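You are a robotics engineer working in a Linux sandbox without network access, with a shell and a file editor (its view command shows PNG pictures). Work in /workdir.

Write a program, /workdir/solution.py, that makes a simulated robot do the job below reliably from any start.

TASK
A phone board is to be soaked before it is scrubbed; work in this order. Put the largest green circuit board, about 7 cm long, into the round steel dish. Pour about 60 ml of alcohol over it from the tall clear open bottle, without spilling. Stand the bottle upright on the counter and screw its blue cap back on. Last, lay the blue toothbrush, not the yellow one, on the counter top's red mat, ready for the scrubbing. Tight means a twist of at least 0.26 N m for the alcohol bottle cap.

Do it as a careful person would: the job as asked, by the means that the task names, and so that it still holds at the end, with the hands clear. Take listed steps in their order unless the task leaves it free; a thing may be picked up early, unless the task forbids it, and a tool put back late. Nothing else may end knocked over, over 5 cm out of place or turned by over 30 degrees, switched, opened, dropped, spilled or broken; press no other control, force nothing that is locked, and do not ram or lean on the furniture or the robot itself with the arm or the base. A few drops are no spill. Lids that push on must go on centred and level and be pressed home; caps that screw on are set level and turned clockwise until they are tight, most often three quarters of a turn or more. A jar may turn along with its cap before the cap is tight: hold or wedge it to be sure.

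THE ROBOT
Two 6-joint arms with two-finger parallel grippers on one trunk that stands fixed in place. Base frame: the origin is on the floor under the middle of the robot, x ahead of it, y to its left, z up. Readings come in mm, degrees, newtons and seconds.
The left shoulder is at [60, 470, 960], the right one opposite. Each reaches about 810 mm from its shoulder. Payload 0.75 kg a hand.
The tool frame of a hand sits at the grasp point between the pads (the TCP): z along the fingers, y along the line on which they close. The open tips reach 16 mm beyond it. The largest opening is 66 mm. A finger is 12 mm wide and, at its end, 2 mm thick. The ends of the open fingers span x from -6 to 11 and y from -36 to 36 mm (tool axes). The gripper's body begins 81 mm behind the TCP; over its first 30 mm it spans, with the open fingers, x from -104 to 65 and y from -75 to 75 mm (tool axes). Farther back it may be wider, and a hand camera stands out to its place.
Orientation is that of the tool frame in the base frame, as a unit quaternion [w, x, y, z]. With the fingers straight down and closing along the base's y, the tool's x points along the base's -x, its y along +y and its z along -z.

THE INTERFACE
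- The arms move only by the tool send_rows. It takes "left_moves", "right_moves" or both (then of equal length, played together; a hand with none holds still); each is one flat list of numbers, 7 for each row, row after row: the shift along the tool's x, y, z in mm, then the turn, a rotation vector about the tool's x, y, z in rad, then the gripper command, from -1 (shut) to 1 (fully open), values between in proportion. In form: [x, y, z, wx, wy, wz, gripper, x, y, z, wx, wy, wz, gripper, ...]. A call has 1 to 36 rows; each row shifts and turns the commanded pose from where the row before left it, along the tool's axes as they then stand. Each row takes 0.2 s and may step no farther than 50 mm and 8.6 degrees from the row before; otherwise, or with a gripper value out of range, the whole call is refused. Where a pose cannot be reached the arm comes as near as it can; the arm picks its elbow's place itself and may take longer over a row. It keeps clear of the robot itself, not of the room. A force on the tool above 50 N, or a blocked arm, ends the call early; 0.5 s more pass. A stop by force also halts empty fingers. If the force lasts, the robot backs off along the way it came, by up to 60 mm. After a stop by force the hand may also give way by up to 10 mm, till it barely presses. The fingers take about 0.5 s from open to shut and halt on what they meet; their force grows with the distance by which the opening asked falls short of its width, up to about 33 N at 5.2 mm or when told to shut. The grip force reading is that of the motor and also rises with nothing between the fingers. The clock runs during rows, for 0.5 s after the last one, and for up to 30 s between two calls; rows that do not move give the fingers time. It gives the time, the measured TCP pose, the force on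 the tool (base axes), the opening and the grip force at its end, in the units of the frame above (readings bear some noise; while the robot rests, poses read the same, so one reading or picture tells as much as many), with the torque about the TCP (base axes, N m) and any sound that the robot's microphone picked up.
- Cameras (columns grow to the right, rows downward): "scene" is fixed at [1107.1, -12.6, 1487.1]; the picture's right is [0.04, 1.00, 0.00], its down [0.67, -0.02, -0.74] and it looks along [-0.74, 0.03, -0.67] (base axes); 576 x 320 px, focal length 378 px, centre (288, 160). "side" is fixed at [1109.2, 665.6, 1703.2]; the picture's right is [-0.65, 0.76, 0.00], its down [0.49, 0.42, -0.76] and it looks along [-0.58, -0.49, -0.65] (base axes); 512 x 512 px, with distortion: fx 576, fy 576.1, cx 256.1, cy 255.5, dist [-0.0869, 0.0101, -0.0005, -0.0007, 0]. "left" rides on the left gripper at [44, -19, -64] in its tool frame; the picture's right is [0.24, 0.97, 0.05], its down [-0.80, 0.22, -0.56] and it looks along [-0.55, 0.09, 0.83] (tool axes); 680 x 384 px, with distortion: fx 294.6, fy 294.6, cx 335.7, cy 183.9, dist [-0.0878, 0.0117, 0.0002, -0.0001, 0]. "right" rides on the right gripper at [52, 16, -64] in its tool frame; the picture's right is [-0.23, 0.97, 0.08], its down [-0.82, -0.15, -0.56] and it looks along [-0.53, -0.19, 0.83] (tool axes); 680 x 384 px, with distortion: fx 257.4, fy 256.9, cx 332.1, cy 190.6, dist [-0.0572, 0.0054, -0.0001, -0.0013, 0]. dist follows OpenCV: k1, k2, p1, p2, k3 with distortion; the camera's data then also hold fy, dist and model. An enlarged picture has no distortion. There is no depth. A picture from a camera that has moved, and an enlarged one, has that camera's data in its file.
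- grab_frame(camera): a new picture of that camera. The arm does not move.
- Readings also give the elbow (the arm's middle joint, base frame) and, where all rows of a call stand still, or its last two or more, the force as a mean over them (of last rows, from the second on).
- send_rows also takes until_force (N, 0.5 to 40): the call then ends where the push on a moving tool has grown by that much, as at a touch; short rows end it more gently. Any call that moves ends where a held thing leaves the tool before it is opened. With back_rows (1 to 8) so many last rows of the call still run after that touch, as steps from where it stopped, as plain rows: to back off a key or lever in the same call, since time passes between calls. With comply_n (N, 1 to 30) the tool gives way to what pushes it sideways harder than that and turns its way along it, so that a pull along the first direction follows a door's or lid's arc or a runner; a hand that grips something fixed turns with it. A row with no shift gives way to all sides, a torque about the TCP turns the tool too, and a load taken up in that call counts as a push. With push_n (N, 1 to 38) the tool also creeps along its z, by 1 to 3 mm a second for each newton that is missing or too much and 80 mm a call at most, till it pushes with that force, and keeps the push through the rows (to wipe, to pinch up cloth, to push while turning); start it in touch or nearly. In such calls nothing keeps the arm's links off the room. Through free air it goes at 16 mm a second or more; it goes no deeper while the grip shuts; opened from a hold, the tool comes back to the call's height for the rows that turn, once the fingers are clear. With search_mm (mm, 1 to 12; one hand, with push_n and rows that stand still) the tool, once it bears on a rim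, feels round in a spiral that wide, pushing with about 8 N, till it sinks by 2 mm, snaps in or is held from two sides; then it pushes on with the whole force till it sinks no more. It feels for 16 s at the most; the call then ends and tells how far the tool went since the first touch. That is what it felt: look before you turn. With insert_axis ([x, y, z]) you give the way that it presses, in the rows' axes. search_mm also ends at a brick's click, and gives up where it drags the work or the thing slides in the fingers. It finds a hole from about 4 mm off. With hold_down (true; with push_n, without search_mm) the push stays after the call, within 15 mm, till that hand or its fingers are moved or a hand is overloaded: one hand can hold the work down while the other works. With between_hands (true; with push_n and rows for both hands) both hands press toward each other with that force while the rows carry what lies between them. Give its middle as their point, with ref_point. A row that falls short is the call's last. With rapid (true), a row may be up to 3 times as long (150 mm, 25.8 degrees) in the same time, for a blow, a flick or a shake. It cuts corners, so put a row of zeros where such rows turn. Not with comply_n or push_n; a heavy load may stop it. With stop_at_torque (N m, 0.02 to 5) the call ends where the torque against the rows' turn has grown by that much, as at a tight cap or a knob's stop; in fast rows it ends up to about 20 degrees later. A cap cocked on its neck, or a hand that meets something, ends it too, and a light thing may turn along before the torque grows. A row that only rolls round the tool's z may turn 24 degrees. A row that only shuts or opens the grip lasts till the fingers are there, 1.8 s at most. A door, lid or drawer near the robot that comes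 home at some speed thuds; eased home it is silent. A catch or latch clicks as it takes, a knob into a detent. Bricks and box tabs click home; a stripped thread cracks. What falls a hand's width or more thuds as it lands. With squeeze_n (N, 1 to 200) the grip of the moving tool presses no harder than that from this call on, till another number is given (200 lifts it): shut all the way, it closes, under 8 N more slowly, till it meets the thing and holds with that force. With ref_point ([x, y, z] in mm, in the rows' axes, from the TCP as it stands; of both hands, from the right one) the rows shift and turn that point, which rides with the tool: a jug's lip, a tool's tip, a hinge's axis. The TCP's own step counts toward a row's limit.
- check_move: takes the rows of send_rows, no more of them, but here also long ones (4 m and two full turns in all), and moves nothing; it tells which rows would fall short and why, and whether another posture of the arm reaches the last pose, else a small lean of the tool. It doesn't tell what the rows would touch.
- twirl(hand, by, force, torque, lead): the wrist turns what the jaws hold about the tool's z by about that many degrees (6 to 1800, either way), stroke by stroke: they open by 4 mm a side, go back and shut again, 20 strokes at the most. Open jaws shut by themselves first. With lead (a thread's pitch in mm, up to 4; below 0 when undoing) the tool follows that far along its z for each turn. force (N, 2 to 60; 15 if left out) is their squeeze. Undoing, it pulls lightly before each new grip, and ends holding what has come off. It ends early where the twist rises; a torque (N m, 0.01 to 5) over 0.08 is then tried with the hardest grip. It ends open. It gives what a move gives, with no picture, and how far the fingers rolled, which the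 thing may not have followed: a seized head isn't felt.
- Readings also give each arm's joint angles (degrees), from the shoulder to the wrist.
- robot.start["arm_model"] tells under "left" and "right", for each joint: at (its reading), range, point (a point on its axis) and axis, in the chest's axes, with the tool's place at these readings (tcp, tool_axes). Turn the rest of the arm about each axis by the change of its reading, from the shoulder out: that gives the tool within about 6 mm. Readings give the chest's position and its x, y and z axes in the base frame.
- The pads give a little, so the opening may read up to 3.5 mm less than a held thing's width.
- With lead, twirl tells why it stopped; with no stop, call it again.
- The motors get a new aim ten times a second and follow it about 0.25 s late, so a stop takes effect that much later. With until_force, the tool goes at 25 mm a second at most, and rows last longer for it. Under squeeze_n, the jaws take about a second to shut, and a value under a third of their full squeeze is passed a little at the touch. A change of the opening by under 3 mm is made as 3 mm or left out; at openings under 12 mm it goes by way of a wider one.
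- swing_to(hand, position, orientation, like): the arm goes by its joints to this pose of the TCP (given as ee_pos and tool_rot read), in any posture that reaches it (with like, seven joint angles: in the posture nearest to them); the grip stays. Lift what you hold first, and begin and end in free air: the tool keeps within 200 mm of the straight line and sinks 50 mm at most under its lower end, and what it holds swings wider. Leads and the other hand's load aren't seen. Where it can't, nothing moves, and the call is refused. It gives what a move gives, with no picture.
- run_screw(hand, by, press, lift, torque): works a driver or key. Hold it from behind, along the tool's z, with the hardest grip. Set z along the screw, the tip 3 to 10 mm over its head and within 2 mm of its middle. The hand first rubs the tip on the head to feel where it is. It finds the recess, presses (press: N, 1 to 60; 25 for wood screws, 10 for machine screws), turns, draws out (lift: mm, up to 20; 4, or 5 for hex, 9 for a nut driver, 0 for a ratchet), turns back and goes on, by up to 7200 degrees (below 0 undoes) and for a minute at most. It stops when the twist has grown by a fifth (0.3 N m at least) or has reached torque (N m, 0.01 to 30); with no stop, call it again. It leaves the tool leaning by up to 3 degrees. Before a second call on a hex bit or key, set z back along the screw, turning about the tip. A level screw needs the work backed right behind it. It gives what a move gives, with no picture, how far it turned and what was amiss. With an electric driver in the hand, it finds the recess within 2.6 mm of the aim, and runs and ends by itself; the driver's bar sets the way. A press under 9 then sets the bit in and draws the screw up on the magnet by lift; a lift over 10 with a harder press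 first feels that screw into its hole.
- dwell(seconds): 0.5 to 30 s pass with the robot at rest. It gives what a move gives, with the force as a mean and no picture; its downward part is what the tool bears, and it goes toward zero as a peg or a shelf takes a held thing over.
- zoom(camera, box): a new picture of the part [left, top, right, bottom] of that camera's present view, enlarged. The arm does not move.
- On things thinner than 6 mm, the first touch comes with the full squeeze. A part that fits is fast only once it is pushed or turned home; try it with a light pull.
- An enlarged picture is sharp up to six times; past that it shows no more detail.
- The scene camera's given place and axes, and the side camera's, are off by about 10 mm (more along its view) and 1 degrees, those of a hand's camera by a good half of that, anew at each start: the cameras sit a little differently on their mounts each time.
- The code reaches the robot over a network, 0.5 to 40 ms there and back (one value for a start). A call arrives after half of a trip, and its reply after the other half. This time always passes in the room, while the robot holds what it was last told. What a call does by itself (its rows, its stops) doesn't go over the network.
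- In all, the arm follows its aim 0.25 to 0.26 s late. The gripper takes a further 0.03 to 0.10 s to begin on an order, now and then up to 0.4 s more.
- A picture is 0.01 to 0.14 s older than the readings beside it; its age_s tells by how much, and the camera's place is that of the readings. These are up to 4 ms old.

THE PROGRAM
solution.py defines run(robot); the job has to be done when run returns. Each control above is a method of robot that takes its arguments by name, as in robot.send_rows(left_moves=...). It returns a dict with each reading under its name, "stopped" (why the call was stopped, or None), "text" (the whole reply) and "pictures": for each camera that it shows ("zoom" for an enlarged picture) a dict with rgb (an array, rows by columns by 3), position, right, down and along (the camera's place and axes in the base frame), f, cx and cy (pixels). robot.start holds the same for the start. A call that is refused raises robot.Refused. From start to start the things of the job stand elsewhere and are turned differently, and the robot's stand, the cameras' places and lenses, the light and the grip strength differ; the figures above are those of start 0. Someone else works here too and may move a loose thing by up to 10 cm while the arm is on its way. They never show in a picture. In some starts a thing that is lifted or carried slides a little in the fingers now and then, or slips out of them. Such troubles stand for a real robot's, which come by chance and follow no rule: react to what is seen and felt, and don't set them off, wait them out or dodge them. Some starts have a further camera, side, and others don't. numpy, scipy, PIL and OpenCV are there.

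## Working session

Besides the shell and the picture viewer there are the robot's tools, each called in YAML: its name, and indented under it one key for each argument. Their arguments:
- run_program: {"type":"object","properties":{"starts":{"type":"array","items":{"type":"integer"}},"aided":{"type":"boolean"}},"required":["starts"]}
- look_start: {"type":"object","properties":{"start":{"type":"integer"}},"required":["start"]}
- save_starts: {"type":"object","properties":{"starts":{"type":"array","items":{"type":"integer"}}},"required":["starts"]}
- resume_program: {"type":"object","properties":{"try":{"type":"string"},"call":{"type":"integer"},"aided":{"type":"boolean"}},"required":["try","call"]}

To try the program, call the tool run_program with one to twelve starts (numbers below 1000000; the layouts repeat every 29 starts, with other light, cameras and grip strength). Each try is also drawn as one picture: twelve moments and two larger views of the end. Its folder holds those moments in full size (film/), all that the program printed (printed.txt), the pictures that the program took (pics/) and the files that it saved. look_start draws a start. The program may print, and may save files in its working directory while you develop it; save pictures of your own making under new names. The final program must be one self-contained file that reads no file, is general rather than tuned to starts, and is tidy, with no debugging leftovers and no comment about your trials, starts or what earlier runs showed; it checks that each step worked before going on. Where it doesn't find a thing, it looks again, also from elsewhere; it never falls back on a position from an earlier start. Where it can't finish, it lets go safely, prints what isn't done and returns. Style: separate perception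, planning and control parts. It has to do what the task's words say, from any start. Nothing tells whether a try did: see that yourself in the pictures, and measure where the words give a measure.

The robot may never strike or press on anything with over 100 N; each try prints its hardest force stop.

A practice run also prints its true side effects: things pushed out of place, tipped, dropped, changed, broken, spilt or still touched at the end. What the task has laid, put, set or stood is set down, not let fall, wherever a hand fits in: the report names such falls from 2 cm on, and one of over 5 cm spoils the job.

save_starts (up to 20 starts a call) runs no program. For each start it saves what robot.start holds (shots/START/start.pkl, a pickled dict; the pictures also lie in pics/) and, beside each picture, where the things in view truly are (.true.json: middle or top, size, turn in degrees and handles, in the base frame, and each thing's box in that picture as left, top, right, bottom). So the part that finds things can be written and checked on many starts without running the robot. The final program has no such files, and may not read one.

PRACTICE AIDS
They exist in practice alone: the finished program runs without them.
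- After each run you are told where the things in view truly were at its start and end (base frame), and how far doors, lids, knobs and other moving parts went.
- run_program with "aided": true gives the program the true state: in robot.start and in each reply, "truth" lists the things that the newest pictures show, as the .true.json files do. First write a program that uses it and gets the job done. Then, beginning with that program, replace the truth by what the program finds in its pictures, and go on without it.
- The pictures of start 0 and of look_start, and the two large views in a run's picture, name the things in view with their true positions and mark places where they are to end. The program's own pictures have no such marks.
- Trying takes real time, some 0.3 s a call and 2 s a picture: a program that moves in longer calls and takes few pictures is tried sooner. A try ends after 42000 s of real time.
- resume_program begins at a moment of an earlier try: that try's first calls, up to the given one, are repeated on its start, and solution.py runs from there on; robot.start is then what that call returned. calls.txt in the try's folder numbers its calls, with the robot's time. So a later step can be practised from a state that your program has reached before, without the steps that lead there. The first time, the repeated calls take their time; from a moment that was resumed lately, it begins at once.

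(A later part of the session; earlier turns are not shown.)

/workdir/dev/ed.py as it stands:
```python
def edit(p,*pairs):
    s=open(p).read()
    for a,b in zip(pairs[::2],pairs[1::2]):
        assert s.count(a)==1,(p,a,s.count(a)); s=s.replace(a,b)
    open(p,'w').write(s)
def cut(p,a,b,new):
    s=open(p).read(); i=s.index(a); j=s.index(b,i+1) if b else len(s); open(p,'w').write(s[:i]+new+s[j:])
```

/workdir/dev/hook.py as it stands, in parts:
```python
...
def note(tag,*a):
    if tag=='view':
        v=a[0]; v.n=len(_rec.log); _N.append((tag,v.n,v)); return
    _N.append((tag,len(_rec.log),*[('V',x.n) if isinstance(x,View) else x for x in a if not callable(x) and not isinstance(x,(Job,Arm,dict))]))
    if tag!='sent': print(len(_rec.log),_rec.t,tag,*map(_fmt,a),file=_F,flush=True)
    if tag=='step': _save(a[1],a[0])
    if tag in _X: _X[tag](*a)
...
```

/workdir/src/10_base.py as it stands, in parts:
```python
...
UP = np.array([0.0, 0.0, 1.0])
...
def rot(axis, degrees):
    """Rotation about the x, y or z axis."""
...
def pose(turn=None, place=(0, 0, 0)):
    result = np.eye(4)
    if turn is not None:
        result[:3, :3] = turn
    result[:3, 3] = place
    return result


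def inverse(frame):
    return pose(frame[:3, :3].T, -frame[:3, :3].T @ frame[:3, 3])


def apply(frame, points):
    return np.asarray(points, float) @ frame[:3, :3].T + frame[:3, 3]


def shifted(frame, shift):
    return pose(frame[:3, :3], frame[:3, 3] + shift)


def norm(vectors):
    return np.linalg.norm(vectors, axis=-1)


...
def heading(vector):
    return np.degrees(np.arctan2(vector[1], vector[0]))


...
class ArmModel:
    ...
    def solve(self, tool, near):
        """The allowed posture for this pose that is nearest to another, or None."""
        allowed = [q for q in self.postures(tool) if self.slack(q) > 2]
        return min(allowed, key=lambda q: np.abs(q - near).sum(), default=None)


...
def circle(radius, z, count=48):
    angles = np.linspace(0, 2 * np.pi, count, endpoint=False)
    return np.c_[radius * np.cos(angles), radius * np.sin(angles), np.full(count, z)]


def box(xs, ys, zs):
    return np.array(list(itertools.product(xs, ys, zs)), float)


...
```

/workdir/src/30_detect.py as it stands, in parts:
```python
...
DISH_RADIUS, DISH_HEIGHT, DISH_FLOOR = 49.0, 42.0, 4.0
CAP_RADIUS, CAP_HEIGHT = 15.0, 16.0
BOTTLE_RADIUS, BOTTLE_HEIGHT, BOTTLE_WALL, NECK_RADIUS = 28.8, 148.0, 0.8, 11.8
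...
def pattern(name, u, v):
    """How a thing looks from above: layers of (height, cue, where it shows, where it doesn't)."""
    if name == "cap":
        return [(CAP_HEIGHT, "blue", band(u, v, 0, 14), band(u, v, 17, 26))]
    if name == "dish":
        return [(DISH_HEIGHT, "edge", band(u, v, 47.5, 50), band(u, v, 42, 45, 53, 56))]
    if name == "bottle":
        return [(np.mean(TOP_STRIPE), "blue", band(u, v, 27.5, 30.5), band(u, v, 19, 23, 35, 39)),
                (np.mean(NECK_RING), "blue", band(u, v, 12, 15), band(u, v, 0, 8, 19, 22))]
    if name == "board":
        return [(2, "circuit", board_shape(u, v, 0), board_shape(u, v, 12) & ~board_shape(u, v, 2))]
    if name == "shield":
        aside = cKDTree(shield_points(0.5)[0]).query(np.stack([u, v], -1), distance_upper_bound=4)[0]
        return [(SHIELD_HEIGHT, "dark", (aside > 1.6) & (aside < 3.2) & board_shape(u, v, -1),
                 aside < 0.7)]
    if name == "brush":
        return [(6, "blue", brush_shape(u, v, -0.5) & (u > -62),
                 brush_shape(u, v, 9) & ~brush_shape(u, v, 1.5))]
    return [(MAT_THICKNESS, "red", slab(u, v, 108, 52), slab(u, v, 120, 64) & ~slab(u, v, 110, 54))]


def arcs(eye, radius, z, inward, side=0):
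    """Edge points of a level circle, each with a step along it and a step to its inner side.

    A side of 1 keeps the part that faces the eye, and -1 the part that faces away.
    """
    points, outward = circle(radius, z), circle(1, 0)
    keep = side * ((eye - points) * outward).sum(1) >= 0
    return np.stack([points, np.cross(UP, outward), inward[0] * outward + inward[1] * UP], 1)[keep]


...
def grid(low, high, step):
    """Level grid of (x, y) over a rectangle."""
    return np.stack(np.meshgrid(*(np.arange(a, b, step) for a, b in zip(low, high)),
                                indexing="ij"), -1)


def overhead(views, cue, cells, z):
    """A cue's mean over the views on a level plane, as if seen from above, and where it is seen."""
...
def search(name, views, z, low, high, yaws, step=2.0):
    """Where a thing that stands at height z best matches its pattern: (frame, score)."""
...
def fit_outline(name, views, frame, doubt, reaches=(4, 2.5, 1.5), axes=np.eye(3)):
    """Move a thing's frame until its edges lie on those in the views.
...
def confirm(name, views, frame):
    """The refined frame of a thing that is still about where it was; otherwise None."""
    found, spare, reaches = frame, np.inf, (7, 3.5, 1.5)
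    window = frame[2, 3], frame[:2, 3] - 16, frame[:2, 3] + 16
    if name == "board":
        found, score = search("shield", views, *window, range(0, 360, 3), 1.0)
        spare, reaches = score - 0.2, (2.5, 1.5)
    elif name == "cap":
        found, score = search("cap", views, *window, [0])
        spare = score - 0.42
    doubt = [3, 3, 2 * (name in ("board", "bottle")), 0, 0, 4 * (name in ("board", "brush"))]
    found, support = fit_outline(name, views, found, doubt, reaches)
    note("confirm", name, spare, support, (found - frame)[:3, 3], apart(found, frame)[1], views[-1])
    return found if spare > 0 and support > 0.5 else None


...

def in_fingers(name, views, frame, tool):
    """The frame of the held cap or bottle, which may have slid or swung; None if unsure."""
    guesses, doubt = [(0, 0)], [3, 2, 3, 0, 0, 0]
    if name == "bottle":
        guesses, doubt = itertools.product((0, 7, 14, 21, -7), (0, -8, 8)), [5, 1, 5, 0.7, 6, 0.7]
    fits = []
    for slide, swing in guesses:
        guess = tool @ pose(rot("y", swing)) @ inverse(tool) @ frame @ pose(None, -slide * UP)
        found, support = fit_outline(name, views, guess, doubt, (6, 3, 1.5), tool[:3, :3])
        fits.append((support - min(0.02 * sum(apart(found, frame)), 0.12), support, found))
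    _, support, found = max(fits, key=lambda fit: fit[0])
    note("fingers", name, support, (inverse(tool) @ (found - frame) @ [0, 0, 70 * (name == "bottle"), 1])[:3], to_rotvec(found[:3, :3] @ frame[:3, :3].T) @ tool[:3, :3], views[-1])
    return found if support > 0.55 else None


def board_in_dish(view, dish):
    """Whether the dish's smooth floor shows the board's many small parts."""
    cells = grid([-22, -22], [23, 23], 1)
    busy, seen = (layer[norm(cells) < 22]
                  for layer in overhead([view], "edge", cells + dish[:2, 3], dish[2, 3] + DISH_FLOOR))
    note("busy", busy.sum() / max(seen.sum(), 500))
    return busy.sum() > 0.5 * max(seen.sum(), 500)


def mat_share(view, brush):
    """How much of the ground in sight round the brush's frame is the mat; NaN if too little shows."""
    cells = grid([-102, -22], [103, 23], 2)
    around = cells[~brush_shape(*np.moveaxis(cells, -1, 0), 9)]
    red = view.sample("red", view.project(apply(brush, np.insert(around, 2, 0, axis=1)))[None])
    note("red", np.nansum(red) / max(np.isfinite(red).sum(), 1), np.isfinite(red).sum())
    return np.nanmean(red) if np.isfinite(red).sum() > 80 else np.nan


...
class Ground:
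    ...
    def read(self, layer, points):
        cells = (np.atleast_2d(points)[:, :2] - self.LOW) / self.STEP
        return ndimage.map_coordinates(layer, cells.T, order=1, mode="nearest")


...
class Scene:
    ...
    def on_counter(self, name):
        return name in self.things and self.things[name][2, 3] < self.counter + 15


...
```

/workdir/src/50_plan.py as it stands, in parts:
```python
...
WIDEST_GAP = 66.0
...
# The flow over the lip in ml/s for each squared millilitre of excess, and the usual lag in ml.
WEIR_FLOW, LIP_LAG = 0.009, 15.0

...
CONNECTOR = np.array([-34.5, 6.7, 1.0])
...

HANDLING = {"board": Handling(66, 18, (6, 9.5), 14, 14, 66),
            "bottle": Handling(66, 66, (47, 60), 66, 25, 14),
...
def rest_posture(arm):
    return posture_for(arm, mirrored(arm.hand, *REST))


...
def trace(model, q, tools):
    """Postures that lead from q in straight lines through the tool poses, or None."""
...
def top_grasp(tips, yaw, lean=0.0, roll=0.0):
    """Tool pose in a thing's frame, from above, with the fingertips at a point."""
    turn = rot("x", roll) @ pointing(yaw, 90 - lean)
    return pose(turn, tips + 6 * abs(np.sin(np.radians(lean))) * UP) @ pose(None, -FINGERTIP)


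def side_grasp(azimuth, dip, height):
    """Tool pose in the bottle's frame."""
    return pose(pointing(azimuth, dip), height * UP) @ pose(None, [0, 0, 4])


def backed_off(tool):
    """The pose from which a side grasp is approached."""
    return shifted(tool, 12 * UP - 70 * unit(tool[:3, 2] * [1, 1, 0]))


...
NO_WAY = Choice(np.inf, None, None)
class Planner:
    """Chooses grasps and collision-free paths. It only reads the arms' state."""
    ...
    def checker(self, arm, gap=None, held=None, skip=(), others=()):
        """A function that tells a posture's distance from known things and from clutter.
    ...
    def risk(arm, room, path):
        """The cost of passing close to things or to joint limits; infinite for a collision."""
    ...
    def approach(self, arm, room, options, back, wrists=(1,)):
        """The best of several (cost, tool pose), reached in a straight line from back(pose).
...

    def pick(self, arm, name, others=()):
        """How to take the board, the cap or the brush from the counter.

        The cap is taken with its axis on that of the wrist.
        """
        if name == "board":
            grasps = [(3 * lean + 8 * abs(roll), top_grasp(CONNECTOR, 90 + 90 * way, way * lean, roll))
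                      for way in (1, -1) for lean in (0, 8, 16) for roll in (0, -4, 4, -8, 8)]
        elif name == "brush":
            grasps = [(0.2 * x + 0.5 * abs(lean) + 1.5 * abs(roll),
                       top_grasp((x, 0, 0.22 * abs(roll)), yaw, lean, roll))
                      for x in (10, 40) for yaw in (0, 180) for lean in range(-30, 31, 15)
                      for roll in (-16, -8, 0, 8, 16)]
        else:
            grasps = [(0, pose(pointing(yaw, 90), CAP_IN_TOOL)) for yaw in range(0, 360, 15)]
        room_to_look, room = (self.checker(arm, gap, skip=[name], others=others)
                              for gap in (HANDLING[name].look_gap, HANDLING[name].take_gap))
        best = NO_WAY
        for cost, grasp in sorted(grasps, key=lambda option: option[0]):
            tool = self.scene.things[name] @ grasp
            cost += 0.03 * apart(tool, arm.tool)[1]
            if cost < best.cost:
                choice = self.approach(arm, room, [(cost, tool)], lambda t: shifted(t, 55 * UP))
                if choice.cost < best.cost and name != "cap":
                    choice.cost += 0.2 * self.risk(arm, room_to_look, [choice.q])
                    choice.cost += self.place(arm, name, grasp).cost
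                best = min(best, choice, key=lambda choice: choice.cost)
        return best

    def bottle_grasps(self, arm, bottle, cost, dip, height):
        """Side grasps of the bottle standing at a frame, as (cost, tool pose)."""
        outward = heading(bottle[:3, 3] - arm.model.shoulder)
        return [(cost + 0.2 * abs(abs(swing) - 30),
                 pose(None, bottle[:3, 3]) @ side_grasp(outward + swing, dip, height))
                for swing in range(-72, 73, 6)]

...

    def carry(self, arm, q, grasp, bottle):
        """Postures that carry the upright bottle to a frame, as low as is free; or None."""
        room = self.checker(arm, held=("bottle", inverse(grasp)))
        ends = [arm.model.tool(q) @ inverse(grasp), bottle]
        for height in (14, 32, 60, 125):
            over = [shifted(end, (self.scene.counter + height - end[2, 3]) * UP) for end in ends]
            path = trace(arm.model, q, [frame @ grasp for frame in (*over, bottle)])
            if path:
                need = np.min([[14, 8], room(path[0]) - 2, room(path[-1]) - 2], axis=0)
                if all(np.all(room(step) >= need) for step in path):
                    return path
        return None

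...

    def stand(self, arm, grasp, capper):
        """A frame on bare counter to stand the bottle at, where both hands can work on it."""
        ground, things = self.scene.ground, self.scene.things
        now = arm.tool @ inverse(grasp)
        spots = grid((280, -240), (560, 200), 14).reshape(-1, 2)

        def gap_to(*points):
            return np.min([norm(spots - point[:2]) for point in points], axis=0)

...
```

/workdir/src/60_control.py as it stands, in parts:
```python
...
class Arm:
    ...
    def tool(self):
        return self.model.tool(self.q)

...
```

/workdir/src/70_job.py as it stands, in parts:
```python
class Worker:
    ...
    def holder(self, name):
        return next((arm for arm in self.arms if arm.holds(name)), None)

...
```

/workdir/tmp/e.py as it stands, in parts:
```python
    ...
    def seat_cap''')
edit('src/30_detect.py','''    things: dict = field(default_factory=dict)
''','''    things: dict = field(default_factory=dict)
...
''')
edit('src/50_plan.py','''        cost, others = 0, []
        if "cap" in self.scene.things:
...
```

```bash
cd /workdir && cat dev/hook.py dev/x1.py dev/res.py dev/st.py dev/p10.py dev/ed.py dev/build.sh dev/sv.py dev/tr.py dev/tc.py; ls; ls tries 2>/dev/null | tail -5
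```

```text
import pickle as _pk, os as _os, traceback as _tb, time as _time
np.set_printoptions(precision=1,suppress=True,linewidth=190,legacy='1.25')
_N=[]; _F=open('notes.txt','w'); _S=int(_os.getcwd().split('start')[-1].split('_')[0]) if 'start' in _os.getcwd() else 0
def _fmt(x):
    if isinstance(x,View): return f'V{x.n}'
    if isinstance(x,(float,np.floating)): return f'{x:.2f}'
    if isinstance(x,np.ndarray) and x.shape==(4,4): return str(x[:3,3])
    if isinstance(x,dict): return str(x.get('stopped'))+' | '+' / '.join(l for l in x['text'].split('\n') if not l.startswith(('left','right','chest','truth')))[:500]
    return str(x) if not callable(x) and not isinstance(x,(Job,Arm)) else ''
_X={}
def note(tag,*a):
    if tag=='view':
        v=a[0]; v.n=len(_rec.log); _N.append((tag,v.n,v)); return
    _N.append((tag,len(_rec.log),*[('V',x.n) if isinstance(x,View) else x for x in a if not callable(x) and not isinstance(x,(Job,Arm,dict))]))
    if tag!='sent': print(len(_rec.log),_rec.t,tag,*map(_fmt,a),file=_F,flush=True)
    if tag=='step': _save(a[1],a[0])
    if tag in _X: _X[tag](*a)
def _save(job,name):
    if job.scene.ground is None: return
    d=dict(call=len(_rec.log),arms=[{k:(v.__dict__ if isinstance(v,ArmModel) else v) for k,v in a.__dict__.items() if k not in('robot','other','reply')} for a in job.arms],scene=(job.scene.counter,job.scene.ground.__dict__,job.scene.things),job={k:v for k,v in job.__dict__.items() if k not in('robot','arms','left','right','scene','plan')})
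    _pk.dump(d,open(f'state_{name}.pkl','wb'))
class _Rec:
    def __init__(s,r): s._r=r; s.log=[]; s.start=r.start; s.Refused=r.Refused; s.t=0
    def __getattr__(s,n):
        f=getattr(s._r,n)
        def g(**k):
            try: r=f(**k)
            except s.Refused as e:
                s.log.append((n,k,str(e))); raise
            s.t=r.get('t',s.t); s.log.append((n,k,{**r,'pictures':None,'wall':_time.time()})); return r
        return g
_run=run
def run(robot):
    global _rec
    _rec=_Rec(robot)
    try: _run(_rec)
    except Exception: print(_tb.format_exc(),file=_F,flush=True); print(_tb.format_exc()[-120:])
    finally:
        _pk.dump((_rec.start,_rec.log),open('log.pkl','wb'))
        _pk.dump([(*n[:2],{k:v for k,v in n[2].__dict__.items() if k not in('cues','hidden')}) if n[0]=='view' else n for n in _N],open('notes.pkl','wb'))
def _T(arm): return {o['name']:o for o in arm.reply.get('truth') or []}
def _top(tilt,t,arm):
    b=_T(arm).get('alcohol bottle')
    if b: note('true tilt',b['tilt'],b['foot_top_z'],b['centre'],apply(arm.load,74*UP))
def _poured(*a): _N.append(('tilts',0,a[-1]()))
def _rel(a,b):
    def f(*x):
        T=_T(x[-1])
        if a in T and b in T: note('true',np.subtract(T[a]['centre'],T[b]['centre']),T[a]['tilt'],T[b]['tilt'])
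    return f
_c=_rel('alcohol bottle cap','alcohol bottle')
_X.update(top=_top,POURED=_poured,hooked=_c,seated=_c,turned=_c,lowered=_rel('donor board','steel wash dish'))
def restore(robot,run0,step,first=None):
    import glob
    run0=glob.glob(f'/workdir/runs/{run0}_start{_S}')[0]
    robot.start=_pk.load(open((f'/workdir/runs/{first}_start{_S}' if first else run0)+'/log.pkl','rb'))[0]; d=_pk.load(open(f'{run0}/state_{step}.pkl','rb')); job=Job(robot); job.__dict__.update(d['job'])
    for a,s in zip(job.arms,d['arms']):
        for k,v in s.items():
            if k in('model','nominal'): m=ArmModel.__new__(ArmModel); m.__dict__=v; v=m
            setattr(a,k,v)
    G=Ground.__new__(Ground); G.__dict__=d['scene'][1]; job.scene=Scene(d['scene'][0],G,d['scene'][2]); job.plan=Planner(job.scene)
    return job
def tru(arm,name):
    o=[o for o in arm.reply['truth'] if o['name']==name][0]; return np.r_[o['centre'],o['yaw'],o['tilt']]
exec(open('/workdir/dev/lv.py').read())
def mk(x): m=ArmModel.__new__(ArmModel); m.__dict__=x; return m
def state(run,step):
    d=pickle.load(open(f'/workdir/runs/{run}/state_{step}.pkl','rb')); A=[]
    for s in d['arms']:
        a=Arm.__new__(Arm); a.__dict__={k:mk(v) if k in('model','nominal') else v for k,v in s.items()}; A.append(a)
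    A[0].other,A[1].other=A[::-1]; G=Ground.__new__(Ground); G.__dict__=d['scene'][1]; S=Scene(d['scene'][0],G,d['scene'][2])
    return *A,S,Planner(S)
def groundpic(S):
    g=S.ground; im=np.dstack([(g.clutter_distance<0)*200,np.clip(g.bare_radius*3,0,255),(g.bare_radius>38)*200]).astype(np.uint8); im=cv2.resize(im,None,fx=2,fy=2,interpolation=0)
    for n,F in S.things.items():
        p=((F[:2,3]-g.LOW)/2)[::-1].astype(int).tolist(); cv2.circle(im,p,3,(255,255,255),-1); cv2.putText(im,n,p,0,.4,(255,255,0))
    return im
exec(open('/workdir/dev/lv.py').read())
import time
class Fake:
    def __init__(s,st): s.start=st
def setup(r):
    st=pickle.load(open(f'shots/{r}/start.pkl','rb')); z,th,g=pickle.load(open(f'tmp/syn{r}.pkl','rb')); G=Ground.__new__(Ground); G.__dict__=g
    L,R=Arm(Fake(st),'left'),Arm(Fake(st),'right'); L.other=R; R.other=L
    for a in (L,R): a.q=a.goal=a.model.postures(mirrored(a.hand,*REST))[0]
    S=Scene(z,G,th); return L,R,S,Planner(S)
def T(n,f):
    t=time.time(); x=f(); c=getattr(x,"cost",x is not None); t=time.time()-t; print("" if c is True else f"{n}:{c:.0f} ",f"({n} {t:.0f}s) " if t>1.5 else "",end="",sep=""); return x
def note(*a):
    if a[0]=='stand': print('%.0f'%a[1],end=' ')
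if __name__=='__main__':
  for r in sys.argv[1:]:
    L,R,S,P=setup(r); print(r,end=' '); rest=R.q
    c=T('board',lambda:P.pick(L,'board')); T('rt',lambda:P.route(L,c.q)); S.things.pop('board')
    T('van',lambda:P.vantage(R,S.things['bottle'][:3,3]+70*UP,48,230))
    A=R; c=T('take',lambda:P.take_bottle(R))
    if c.cost>20:
        d=T('takeL',lambda:P.take_bottle(L))
        if d.cost<c.cost: c=d; A=L
    if c.q is not None:
        T('rt',lambda:P.route(A,c.q)); g=inverse(S.things.pop('bottle'))@c.tool; A.q=A.goal=trace(A.model,c.q,[c.tool])[-1]
        f=T('pour',lambda:P.pour(A,A.q,g)); A.q=A.goal=P.carry(A,A.q,g,f(0))[-1]; print(int(A.q[4]),int(g[2,3]),int(heading(c.tool[:3,2])),int(heading(A.tool[:3,2])),int(heading(f(90)[:3,2])),end=' ')
        p=T('stand',lambda:P.stand(A,g,R))
        if p is not None: S.things['bottle']=p; print(S.things['bottle'][:2,3].round(),end=' ')
    R.q=R.goal=rest
    T('cap',lambda:P.pick(R,'cap')); S.things.pop('cap'); c=T('brush',lambda:P.pick(R,'brush')); print()
def edit(p,*pairs):
    s=open(p).read()
    for a,b in zip(pairs[::2],pairs[1::2]):
        assert s.count(a)==1,(p,a,s.count(a)); s=s.replace(a,b)
    open(p,'w').write(s)
def cut(p,a,b,new):
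    s=open(p).read(); i=s.index(a); j=s.index(b,i+1) if b else len(s); open(p,'w').write(s[:i]+new+s[j:])
cd /workdir; cat src/*.py dev/hook.py dev/x1.py "$@" > solution.py; python -c "import ast;ast.parse(open('/workdir/solution.py').read())"
exec(open('/workdir/dev/lv.py').read())
# show views: cols scale run:n,n run:tag ...
ims=[]
for a in sys.argv[3:]:
    run,w=a.split(':')
    for d in sorted(glob.glob('runs/'+run)):
        N,V=notes(d[5:])
        for x in w.split(','):
            for v in ([V[int(x)]] if x.isdigit() else list(V.values())[int(x):] if x[0]=='-' else [y for n in N if n[0]==x for y in n if isinstance(y,View)]):
                im=big(v,float(sys.argv[2])).copy(); cv2.putText(im,f'{d[14:]}:{v.n}',(4,16),0,.5,(255,255,0),2); ims.append(im)
show(ims,int(sys.argv[1]))
exec(open('/workdir/dev/lv.py').read())
# truth changes along a run
for run in sys.argv[1:]:
    st,log=pickle.load(open(glob.glob(f'runs/{run}')[0]+'/log.pkl','rb')); last={o['name']:np.r_[o.get('centre') or o['top'],o.get('tilt',0)] for o in st['truth']}
    for i,(n,k,r) in enumerate(log):
        if isinstance(r,str): print(i+1,'REFUSED',r); continue
        for o in r.get('truth') or []:
            p=np.r_[o.get('centre') or o['top'],o.get('tilt',0)]
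            if norm(p-last.get(o['name'],p))>1.5: print(i+1,r.get('t'),o['name'],p,o['yaw'])
            last[o['name']]=p
exec(open('/workdir/dev/lv.py').read())
# cap and bottle truth: run a b
for a in sys.argv[1:]:
    run,w=a.split(':'); st,log=pickle.load(open(glob.glob(f'runs/{run}')[0]+'/log.pkl','rb')); print(run)
    for i in eval('np.r_['+w.replace('-',':')+']'):
        n,k,r=log[i-1]; T={o['name']:o for o in r.get('truth') or []}
        print(' ',i,r.get('t'),*[(k,T[NAMES[k]]['centre'],T[NAMES[k]]['yaw'],T[NAMES[k]]['tilt']) for k in('bottle','cap') if NAMES[k] in T],r.get('right_ft_force'),r.get('left_finger_gap'),(r.get('stopped') or '')[30:200],[l for l in r['text'].split('\n') if 'ound' in l or 'heard' in l])
dev
pics
runs
shots
solution.py
src
start0
tmp
```

```bash
cd /workdir && cat dev/lv.py; grep -v -E "^[0-9]+ [0-9.]+ (locate|touch|roll)" runs/034_start10/notes.txt | cut -c1-170 | sed -n 1,200p
```

```text
import pickle,sys,glob,json
for _f in sorted(glob.glob('/workdir/src/[1-6]*.py')): exec(compile(open(_f).read(),_f,'exec'))
np.set_printoptions(precision=2,suppress=True,linewidth=190,legacy='1.25')
def loadviews(run):
    out=[]
    for d in pickle.load(open(f'/workdir/runs/{run}/views.pkl','rb')):
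        v=View(d,d['frame'],d['hand'],d['q'],d['gap']); v.name=d['name']; v.d=d; out.append(v)
    return out
def circ(c,r,R=np.eye(3),n=90):
    a=np.linspace(0,2*np.pi,n,endpoint=False); return np.array(c)+np.c_[r*np.cos(a),r*np.sin(a),0*a]@R.T
def dots(im,px,col=(255,0,0),s=1,r=0):
    for p in np.reshape(px,(-1,2)):
        if np.all(np.abs(p)<5000): cv2.circle(im,tuple(np.round((p+.5)*s-.5).astype(int).tolist()),r,col,-1)
def big(v,s): return cv2.resize(v.rgb if hasattr(v,'rgb') else v,None,fx=s,fy=s,interpolation=cv2.INTER_CUBIC if s>=1 else cv2.INTER_AREA)
def show(ims,cols=2,name='m'):
    H=max(i.shape[0] for i in ims); W=max(i.shape[1] for i in ims); rows=(len(ims)+cols-1)//cols
    M=np.zeros((rows*H,cols*W,3),np.uint8)
    for k,i in enumerate(ims):
        if i.ndim==2: i=np.dstack([i]*3)
        M[(k//cols)*H:(k//cols)*H+i.shape[0],(k%cols)*W:(k%cols)*W+i.shape[1]]=i
    cv2.imwrite(f'/workdir/tmp/{name}.png',M[...,::-1])
def logviews(run,errs=None):
    st,log=pickle.load(open(f'/workdir/runs/{run}/log.pkl','rb')); e=np.load(f'/workdir/runs/{errs or run}/err.npy'); out=[]
    for n,k,r in log:
        if n in('grab_frame','zoom') and k['camera'] in HANDS:
            h=k['camera']; p=r['pictures'][h if n=='grab_frame' else 'zoom']; N=ArmModel(st,h); M=ArmModel(st,h,e[HANDS.index(h)])
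            q=min(N.postures(picture_pose(p)@inverse(N.mount)),key=lambda x:abs(x-last[h]).sum()); out.append(View(p,M.camera(q),h,q,gaps[h]))
        elif not isinstance(r,str):
            for h in HANDS:
                if h+'_joint angles' in r: last[h]=np.array(r[h+'_joint angles'])[ArmModel.MOVING]; gaps[h]=r[h+'_finger_gap']
    return st,out
last={}; gaps={}
NAMES=dict(board='donor board',dish='steel wash dish',bottle='alcohol bottle',cap='alcohol bottle cap',brush='old toothbrush',mat='red heat mat')
def calviews(run):
    st,V=logviews(run); e=np.load(f'/workdir/runs/{run}/err.npy'); M={h:ArmModel(st,h,x) for h,x in zip(HANDS,e)}
    for v in V: v.blockers=[apply(M[v.hand].tool(v.q),wire(p,6)) for p in finger_parts(v.gap)+body_parts(v.gap,0)[:2]]
    T={o['name']:o for o in st['truth']}
    return V,T,M
def note(*a): pass
def notes(run):
    N=pickle.load(open(glob.glob(f'/workdir/runs/{run}')[0]+'/notes.pkl','rb')); V={}
    for n in N:
        if n[0]=='view': v=View.__new__(View); v.__dict__=n[2]; V[n[1]]=v
    return [(n[0],n[1],*[V[x[1]] if isinstance(x,tuple) and x[:1]==('V',) else x for x in n[2:]]) for n in N if n[0]!='view'],V
def picviews(run):
    from PIL import Image
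    d=glob.glob(f'/workdir/runs/{run}')[0]; S=pickle.load(open(d+'/state_put_board_in_dish.pkl','rb')); out=[]
    def mk(x): m=ArmModel.__new__(ArmModel); m.__dict__=x; return m
    for f in sorted(glob.glob(d+'/pics/*.png')):
        h=f[:-4].split('_')[-1]
        if h not in HANDS or '/000_' in f: continue
        p=json.load(open(f[:-3]+'json')); p['rgb']=np.array(Image.open(f).convert('RGB')); a=S['arms'][HANDS.index(h)]; N,M=mk(a['nominal']),mk(a['model'])
        q=N.postures(picture_pose(p)@inverse(N.mount))[0]; v=View(p,M.camera(q),h,q,66); v.blockers=[apply(M.tool(q),wire(x,6)) for x in finger_parts(66)+body_parts(66,0)[:2]]; out.append(v)
    return out,S
0 0 step survey 
52 92.1 calibrated 0.22 345
52 92.1 step put_board_in_dish 
55 117.2 confirm board 0.15 0.99 [-0.  -0.5  2.9] 3.07 V55
60 125.7 creep 0 [-0.   0.2  0.2] 0.10
65 132.9 hold board 7.80
68 138.1 confirm dish inf 0.33 [-1.2 -1.4  0. ] 0.00 V68
68 138.1 TROUBLE the dish isn't where it was
78 156.9 confirm dish inf 0.33 [-2.  -2.7  0. ] 0.00 V78
81 161.6 creep 0 [0.3 0.8 0.9] 0.22
82 161.6 confirm dish inf 0.46 [ 2. -2.  0.] 0.00 V82
83 164.6 lowered [-0.4 -0.3  0.8] 16.06 
83 164.6 true [ 5.  8. -7.] 15 0
88 171.5 confirm dish inf 1.00 [ 0.1 -1.6  0. ] 0.00 V88
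88 171.5 in dish V88
88 171.5 busy 0.75
88 171.5 step pour_alcohol 
91 180.1 confirm bottle inf 0.95 [-1.5 -0.9 -0.9] 0.00 V91
93 181.7 confirm bottle inf 0.92 [ 0.3 -0.1 -0. ] 0.00 V93
96 186.3 creep 0 [ 0.8 -0.   0.8] 0.25
97 188.3 hold bottle 53.20
98 188.3 fingers bottle 0.85 [ 0.4  0.3 -0.5] [-0.1  0.8  0.3] V98
100 193.3 fingers bottle 0.93 [-0.1 -0.3  0.1] [-0.   0.1  0. ] V100
103 198.6 level V103 [365.9  13.1 794.1]
103 198.6 wall 0.87 86.40 164.53 1.31 0.99 
105 201.7 fingers bottle 0.81 [-0.2 -0.  -0.2] [ 0.1 -0.2 -0.2] V105
106 201.7 confirm dish inf 0.98 [-0.8 -0.3  0. ] 0.00 V106
108 205.8 fingers bottle 0.81 [ 0.1 -0.2 -0.1] [-0.   0.1  0.1] V108
109 205.8 confirm dish inf 0.95 [-0.1  0.1  0. ] 0.00 V109
110 213.0 top 89.58 89.48 
110 213.0 true tilt 90 [816.0, 892.0] [365.0, 20.0, 854.0] [364.5  17.3 851.3]
113 222.8 fingers bottle 0.88 [-0.2  0.4 -0.6] [-0.  -0.2  0.1] V113
114 222.8 level V114 [365.9  13.2 795.3]
114 222.8 wall 0.87 86.20 100.49 1.31 0.97 
114 222.8 POURED 164.53 105.34 100.49 89.48 15.00 
114 222.8 step stand_bottle 
116 226.8 fingers bottle 0.94 [-0.1 -0.2  0.1] [ 0.  -0.2  0. ] V116
116 226.8 stand 59.54
118 236.7 fingers bottle 0.91 [ 0.5 -0.2  0.2] [ 0.   0.3 -0.1] V118
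122 243.1 creep 0 [0.7 0.2 0.3] 0.32
129 252.3 confirm bottle inf 0.96 [ 1.7  0.  -0.2] 0.00 V129
129 252.3 step screw_cap_on 
132 262.4 confirm bottle inf 0.92 [0.7 0.2 1.1] 0.00 V132
134 264.3 confirm bottle inf 0.90 [-0.2  0.2 -0.1] 0.00 V134
137 268.9 creep 0 [-0.3  0.1 -0.3] 0.25
138 270.9 hold bottle 52.90
141 275.6 confirm cap 0.58 1.00 [-0.5 -0.3  0. ] 0.00 V141
143 277.4 confirm cap 0.56 1.00 [0. 0. 0.] 0.00 V143
150 288.2 creep 2 [ 0.3  0.3 -0.6] 0.31
151 290.6 hold cap 28.60
155 299.6 fingers cap 1.00 [ 0.6 -0.5 -0.1] [-0.  0.  0.] V155
158 304.3 creep 0 [0.3 0.3 4.3] 0.43
159 304.3 neck 0.71 [0.  0.2 0. ] V159
163 311.1 creep 0 [-0.7  0.8 -0.5] 0.18
166 317.7 hooked [ 0.5  0.3 -8.7] 
166 317.7 true [ 0.  1. 73.] 1 0
171 322.6 fingers cap 0.94 [ 4.5  2.9 -4.9] [ 0.  0. -0.] V171
171 322.6 seated True [ 5.1 -0.1 -4.2] 
171 322.6 true [-1.  0. 72.] 1 0
175 327.1 fingers cap 0.97 [-4.1 -2.8  4.5] [ 0. -0. -0.] V175
178 331.8 creep 0 [-0.8  0.7 -1.5] 0.24
179 331.8 neck 0.71 [0.7 0.4 0. ] V179
183 338.6 creep 0 [ 0.1 -1.  -1.5] 0.08
186 345.2 hooked [ 1.2  1.1 -3.8] 
186 345.2 true [ 1.  1. 77.] 1 1
191 350.2 fingers cap 0.94 [ 4.2  2.9 -4.7] [ 0. -0. -0.] V191
191 350.2 seated True [ 5.1  0.1 -3.1] 
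191 350.2 true [ 0.  2. 74.] 1 1
195 354.6 fingers cap 0.95 [-4.6 -2.9  4.6] [ 0.  0. -0.] V195
198 359.3 creep 0 [-1.3  0.4  1.4] 0.23
199 359.3 neck 0.75 [1.2 0.9 0. ] V199
203 366.1 creep 0 [-0.   0.6  0.6] 0.22
206 372.7 hooked [ 0.5  0.3 -8.3] 
206 372.7 true [ 0.  1. 73.] 1 1
210 376.3 fingers cap 0.94 [ 4.3  2.5 -4.3] [ 0.  0. -0.] V210
210 376.3 seated True [ 4.9 -0.3 -4.2] 
210 376.3 true [ 0.  1. 73.] 1 1
215 389.3 creep 0 [-0.1  1.6  1.1] 0.22
220 396.6 TROUBLE the cap doesn't go onto the neck
226 404.5 confirm cap 0.57 1.00 [1.9 4.5 0. ] 0.37 V226
228 406.3 confirm cap 0.55 1.00 [0.  0.1 0. ] 0.00 V228
231 411.0 creep 0 [ 0.3 -0.4 -0.9] 0.22
232 413.3 hold cap 28.20
236 422.4 fingers cap 1.00 [ 0.3 -0.9  0.2] [-0.  0. -0.] V236
239 427.1 creep 0 [-0.5  1.   0.2] 0.24
240 427.1 neck 0.71 [0.6 0.2 0. ] V240
244 433.9 creep 0 [ 0.2 -0.6 -1. ] 0.22
247 440.5 hooked [ 0.1  0.3 -8.9] 
247 440.5 true [ 0.  1. 73.] 1 1
252 445.4 fingers cap 0.94 [ 5.   3.5 -5.8] [-0. -0. -0.] V252
252 445.4 seated True [ 6.  -0.6 -3.2] 
252 445.4 true [ 0.  1. 73.] 0 1
256 449.7 fingers cap 0.97 [-4.7 -2.9  4.9] [-0.  0.  0.] V256
259 454.5 creep 0 [-0.4  0.8  0.7] 0.09
260 454.5 neck 0.79 [2.3 0.4 0. ] V260
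264 461.3 creep 0 [-0.2 -0.2 -1.6] 0.28
267 467.9 hooked [ 0.3 -0.2 -8.2] 
267 467.9 true [ 1.  1. 73.] 1 1
271 471.5 fingers cap 0.94 [ 4.5  2.5 -4.4] [0. 0. 0.] V271
271 471.5 seated True [ 5.2 -0.4 -4.1] 
271 471.5 true [ 0.  0. 73.] 0 1
275 475.8 fingers cap 0.95 [-4.5 -2.5  4.9] [0. 0. 0.] V275
278 480.5 creep 0 [1.4 2.  1.4] 0.62
279 480.5 neck 0.75 [2.2 0.2 0. ] V279
283 487.3 creep 0 [0.2 0.5 0.4] 0.28
286 493.9 hooked [-0.2  0.8 -5.2] 
286 493.9 true [ 1.  2. 76.] 0 1
290 497.5 fingers cap 0.97 [-0.9 -0.6  1.3] [-0.  0.  0.] V290
290 497.5 seated True [-1.2  1.5 -8. ] 
290 497.5 true [ 1.  2. 75.] 0 1
295 503.8 confirm cap 0.01 1.00 [ 2.7 -0.2  0. ] 114.97 V295
295 503.8 TROUBLE the cap isn't where it was
306 525.8 confirm cap 0.01 0.93 [ 0.3 -3.4  0. ] 114.97 V306
310 540.8 confirm cap 0.03 1.00 [2.1 2.7 0. ] 0.00 V310
323 560.9 creep 5 [0.5 0.2 3.4] 0.53
324 563.2 hold cap 28.60
336 579.8 turned True 279.40 
336 579.8 true [ 0. -1. 69.] 0 0
340 583.7 confirm cap 0.47 0.70 [-2.3  5.3  0. ] 0.00 V340
346 599.2 step lay_brush_on_mat 
349 604.9 confirm brush inf 0.95 [-0.2  0.   0. ] 0.10 V349
352 608.0 confirm brush inf 0.91 [-0.2  0.   0. ] 0.32 V352
355 612.7 creep 0 [-0.6  0.5 -0.3] 0.25
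359 618.6 hold brush 13.60
362 624.8 red 1.00 213
365 629.5 creep 0 [-1.2 -0.7 -1.7] 0.40
373 640.5 confirm brush inf 0.96 [1.1 0.1 0. ] 0.99 V373
373 640.5 on mat V373
374 643.7 red 1.00 900
```

View /workdir/start0/pics/000_side.png

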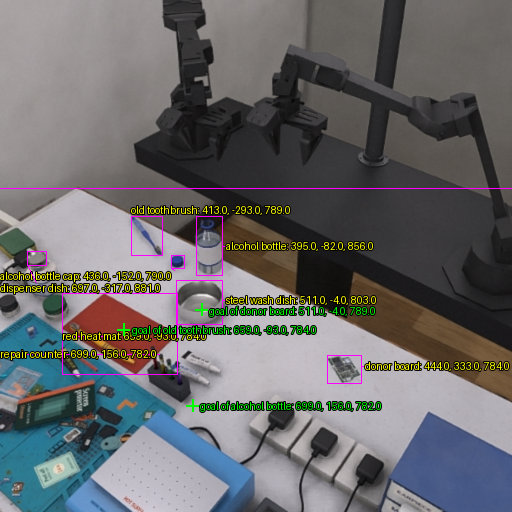

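```bash
cd /workdir && export OMP_NUM_THREADS=1 && python dev/sv.py 2 1 034_start10:155,171,295,340
```

```text
(no output)
```

View /workdir/tmp/m.png

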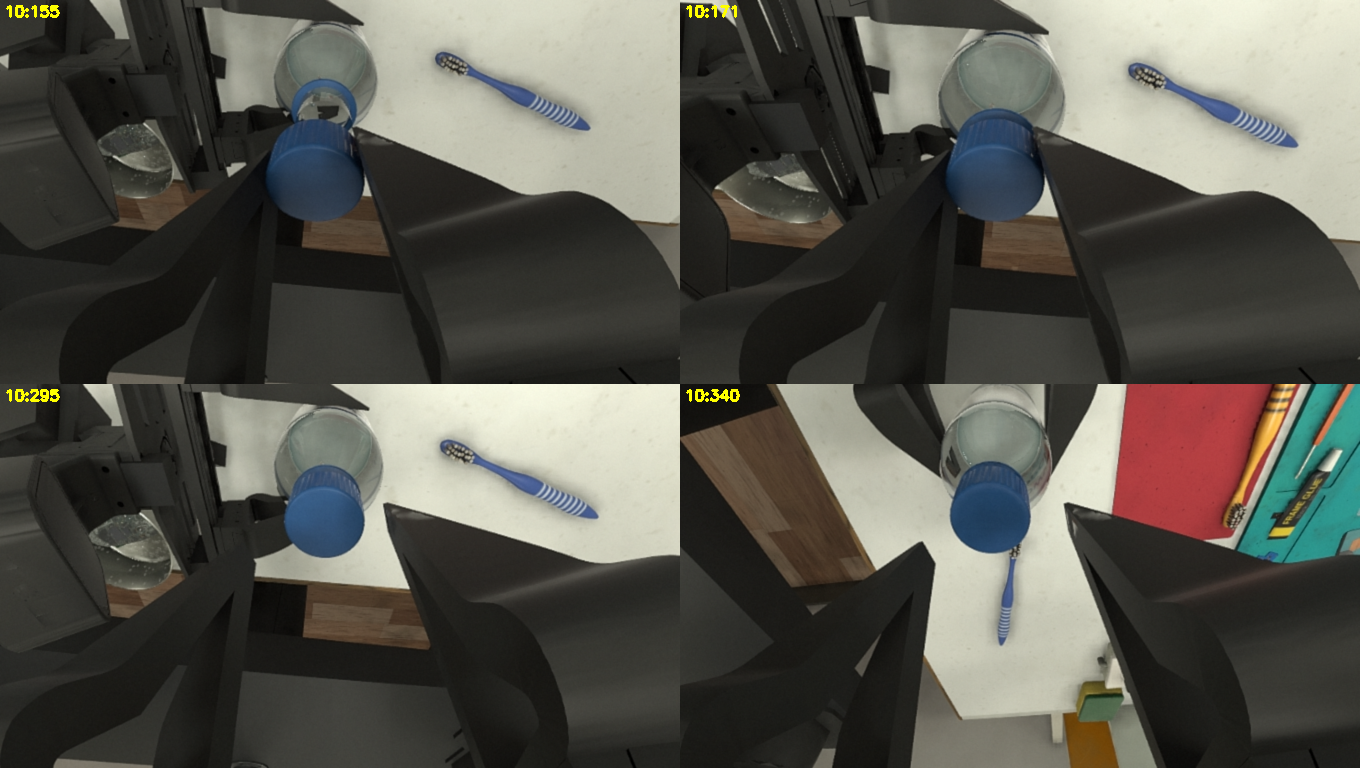

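```bash
cd /workdir && cp -r src tmp/src_v34 && cat > tmp/e1.py <<'EOF'
exec(open('/workdir/dev/ed.py').read())
edit('src/30_detect.py',
'''    points, outward = circle(radius, z), circle(1, 0)
''','''    outward = circle(1, 0, max(48, int(2 * radius)))
    points = radius * outward + z * UP
''',
'''    if name == "dish":
        return "dark", arcs''','''    if name == "cap top":
        return "blueness", arcs(eye, CAP_RADIUS, CAP_HEIGHT - 0.5, (-1, 0), -1)
    if name == "dish":
        return "dark", arcs''',
'''        found, score = search("cap", views, *window, [0])
''','''        found, score = search("cap", views, *window, [heading(frame[:3, 0])])
''',
'''        spare = score - 0.42
''','''        spare = score - 0.35
''',
'''def in_fingers(''','''def cap_rise(view, cap):
    """How far the neck has pushed the cap up between the fingers; infinite if it is gone."""
    found, support = fit_outline("cap top", [view], cap, [0.5, 0.5, 4, 0, 0, 0], (6, 3, 1.5))
    note("rise", support, (found - cap)[:3, 3], view)
    return found[2, 3] - cap[2, 3] if support > 0.4 else np.inf


def in_fingers(''')
cut('src/30_detect.py','def board_in_dish','def mat_share','''def disc_share(view, cue, middle, radius):
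    """A cue's mean on a level disc, of which a third at least has to be in sight."""
    cells = grid([-radius] * 2, [radius + 1] * 2, 1)
    values, seen = (layer[norm(cells) < radius]
                    for layer in overhead([view], cue, cells + middle[:2], middle[2]))
    note("share", cue, values.sum() / max(seen.sum(), len(seen) / 3), view)
    return values.sum() / max(seen.sum(), len(seen) / 3)


def board_in_dish(view, dish):
    """Whether the dish's smooth floor shows the board's many small parts."""
    return disc_share(view, "edge", apply(dish, DISH_FLOOR * UP), 22) > 0.5


def cap_on_neck(view, cap):
    """Whether the cap's full blue top shows, not just the neck's blue ring."""
    return disc_share(view, "blue", apply(cap, CAP_HEIGHT * UP), 9) > 0.75


''')
edit('src/50_plan.py','0.009, 15.0','0.009, 11.0','14, 14, 66),','14, 14, 58),',
'''    def pick(self, arm, name, others=()):
        """How to take the board, the cap or the brush from the counter.

        The cap is taken with its axis on that of the wrist.
        """
        if name == "board":
            grasps = [(3 * lean + 8 * abs(roll), top_grasp(CONNECTOR, 90 + 90 * way, way * lean, roll))
''','''    def pick(self, arm, name):
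        """How to take the board, the cap or the brush from the counter while the other arm rests.

        The board had best point away from the camera, and the cap's axis is that of the wrist.
        """
        if name == "board":
            grasps = [(3 * lean + 8 * abs(roll) + 10 * (way > 0),
                       top_grasp(CONNECTOR, 90 + 90 * way, way * lean, roll))
''',
'''skip=[name], others=others)
''','''skip=[name], others=[rest_posture(arm.other)])
''')
cut('src/50_plan.py','    def bottle_grasps','    def carry','''    def room_round_bottle(self, arm):
        return self.checker(arm, WIDEST_GAP, skip=["bottle"], others=[rest_posture(arm.other)])

    def side_approach(self, arm, cost, dip, height, wrists=(1, -1)):
        """The best side grasp of the standing bottle with the fingers at a dip and a height."""
        bottle = self.scene.things["bottle"][:3, 3]
        outward = heading(bottle - arm.model.shoulder)
        options = [(cost + 0.2 * abs(abs(swing) - 30),
                    pose(None, bottle) @ side_grasp(outward + swing, dip, height))
                   for swing in range(-72, 73, 6)]
        return self.approach(arm, self.room_round_bottle(arm), options, backed_off, wrists)

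    def steady(self, holder):
        """How to hold the standing bottle, if the other hand can fetch the cap and turn it there."""
        capper = holder.other
        over = shifted(top_grasp((BOTTLE_HEIGHT + 22) * UP, 0), self.scene.things["bottle"][:3, 3])
        if capper.model.solve(over, capper.q) is None:
            return NO_WAY
        choice = self.side_approach(holder, 0, 10, 72)
        if choice.cost < np.inf and self.scene.on_counter("cap"):
            choice.cost += self.pick(capper, "cap").cost
        return choice if choice.cost < np.inf else NO_WAY

    def take_bottle(self, arm, *aims):
        """How to take the bottle for the first of several aims that can be met.

        An aim is a test of the posture and the grasp with which the bottle is held.
        """
        choices = [self.side_approach(arm, *style, [wrist])
                   for style in ((0, 22, 64), (6, 10, 75), (12, 25, 78), (24, 10, 88))
                   for wrist in (1, -1)]
        for rank, aim in enumerate(aims):
            for choice in sorted(choices, key=lambda choice: choice.cost):
                if choice.cost < np.inf and aim(
                        arm, arm.model.solve(choice.tool, choice.q),
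                        inverse(self.scene.things["bottle"]) @ choice.tool) is not None:
                    return replace(choice, cost=choice.cost + 40 * rank)
        return NO_WAY

''')
cut('src/50_plan.py','    def stand(',None,'''    def capping_spots(self, holder):
        """Places on bare counter where both hands can work on the bottle, as (cost, place)."""
        ground, things = self.scene.ground, self.scene.things
        places = grid((280, -240), (560, 200), 14).reshape(-1, 2)

        def gap_to(*points):
            return np.min([norm(places - point[:2]) for point in points], axis=0)

        brush, mat = (gap_to(*apply(things[name], box((-70, 0, 70), [0], [0])))
                      for name in ("brush", "mat"))
        cap, dish = gap_to(things["cap"][:3, 3]), gap_to(things["dish"][:3, 3])
        bare = ground.read(ground.bare_radius, places)
        excess = np.maximum([gap_to(holder.other.model.shoulder) - 480, 115 - cap, 115 - dish,
                             110 - brush, 170 - mat, 55 - bare], 0)
        costs = [0.4, 0.6, 0.5, 0.5, 0.3, 1.0] @ excess
        free = np.flatnonzero((bare > 38) & (cap > 75) & (dish > 88) & (brush > 60))
        spots = []
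        for index in free[np.argsort(costs[free])]:
            place = np.array([*places[index], self.scene.counter])
            later = Planner(replace(self.scene, things={**things, "bottle": pose(None, place)}))
            cost = costs[index] + later.steady(holder).cost
            if cost < np.inf:
                spots.append((cost, place))
            if len(spots) == 16:
                break
        return spots

    def stand(self, arm, q, grasp, spots):
        """The best frame at one of the spots to stand the held bottle at and leave it; or None."""
        room = self.room_round_bottle(arm)
        now = arm.model.tool(q) @ inverse(grasp)
        options = [(cost + 0.1 * abs(swing) + 0.03 * norm(place - now[:3, 3]),
                    pose(rot("z", heading(now[:3, 0]) + swing), place))
                   for cost, place in spots for swing in range(-96, 97, 8)]
        best = (np.inf, None)
        for cost, frame in sorted(options, key=lambda option: option[0]):
            if cost + 3 >= best[0]:
                break
            path = trace(arm.model, q, [frame @ grasp])
            if path:
                cost += self.risk(arm, room, trace(arm.model, path[-1], [frame @ grasp, backed_off(frame @ grasp)]))
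                if cost < best[0] and self.carry(arm, q, grasp, frame):
                    best = (cost, frame)
        note("stand", best[0], len(spots))
        return best[1]
''')
EOF
python tmp/e1.py; sed -n '/def pour(/,/return None/p' src/50_plan.py | tail -8
```

```text
                tools = [frames(tilt) @ grasp for tilt in range(0, 105, 8)]
                risk = self.risk(arm, room, trace(arm.model, first, tools))
                ways.append((risk + 0.1 * swing + 0.3 * (60 - abs(spin)), frames, tools))
        for cost, frames, tools in sorted(ways, key=lambda way: way[0]):
            path = self.carry(arm, q, grasp, frames(0)) if cost < np.inf else None
            if path and trace(arm.model, path[-1], tools):
                return frames
        return None
```

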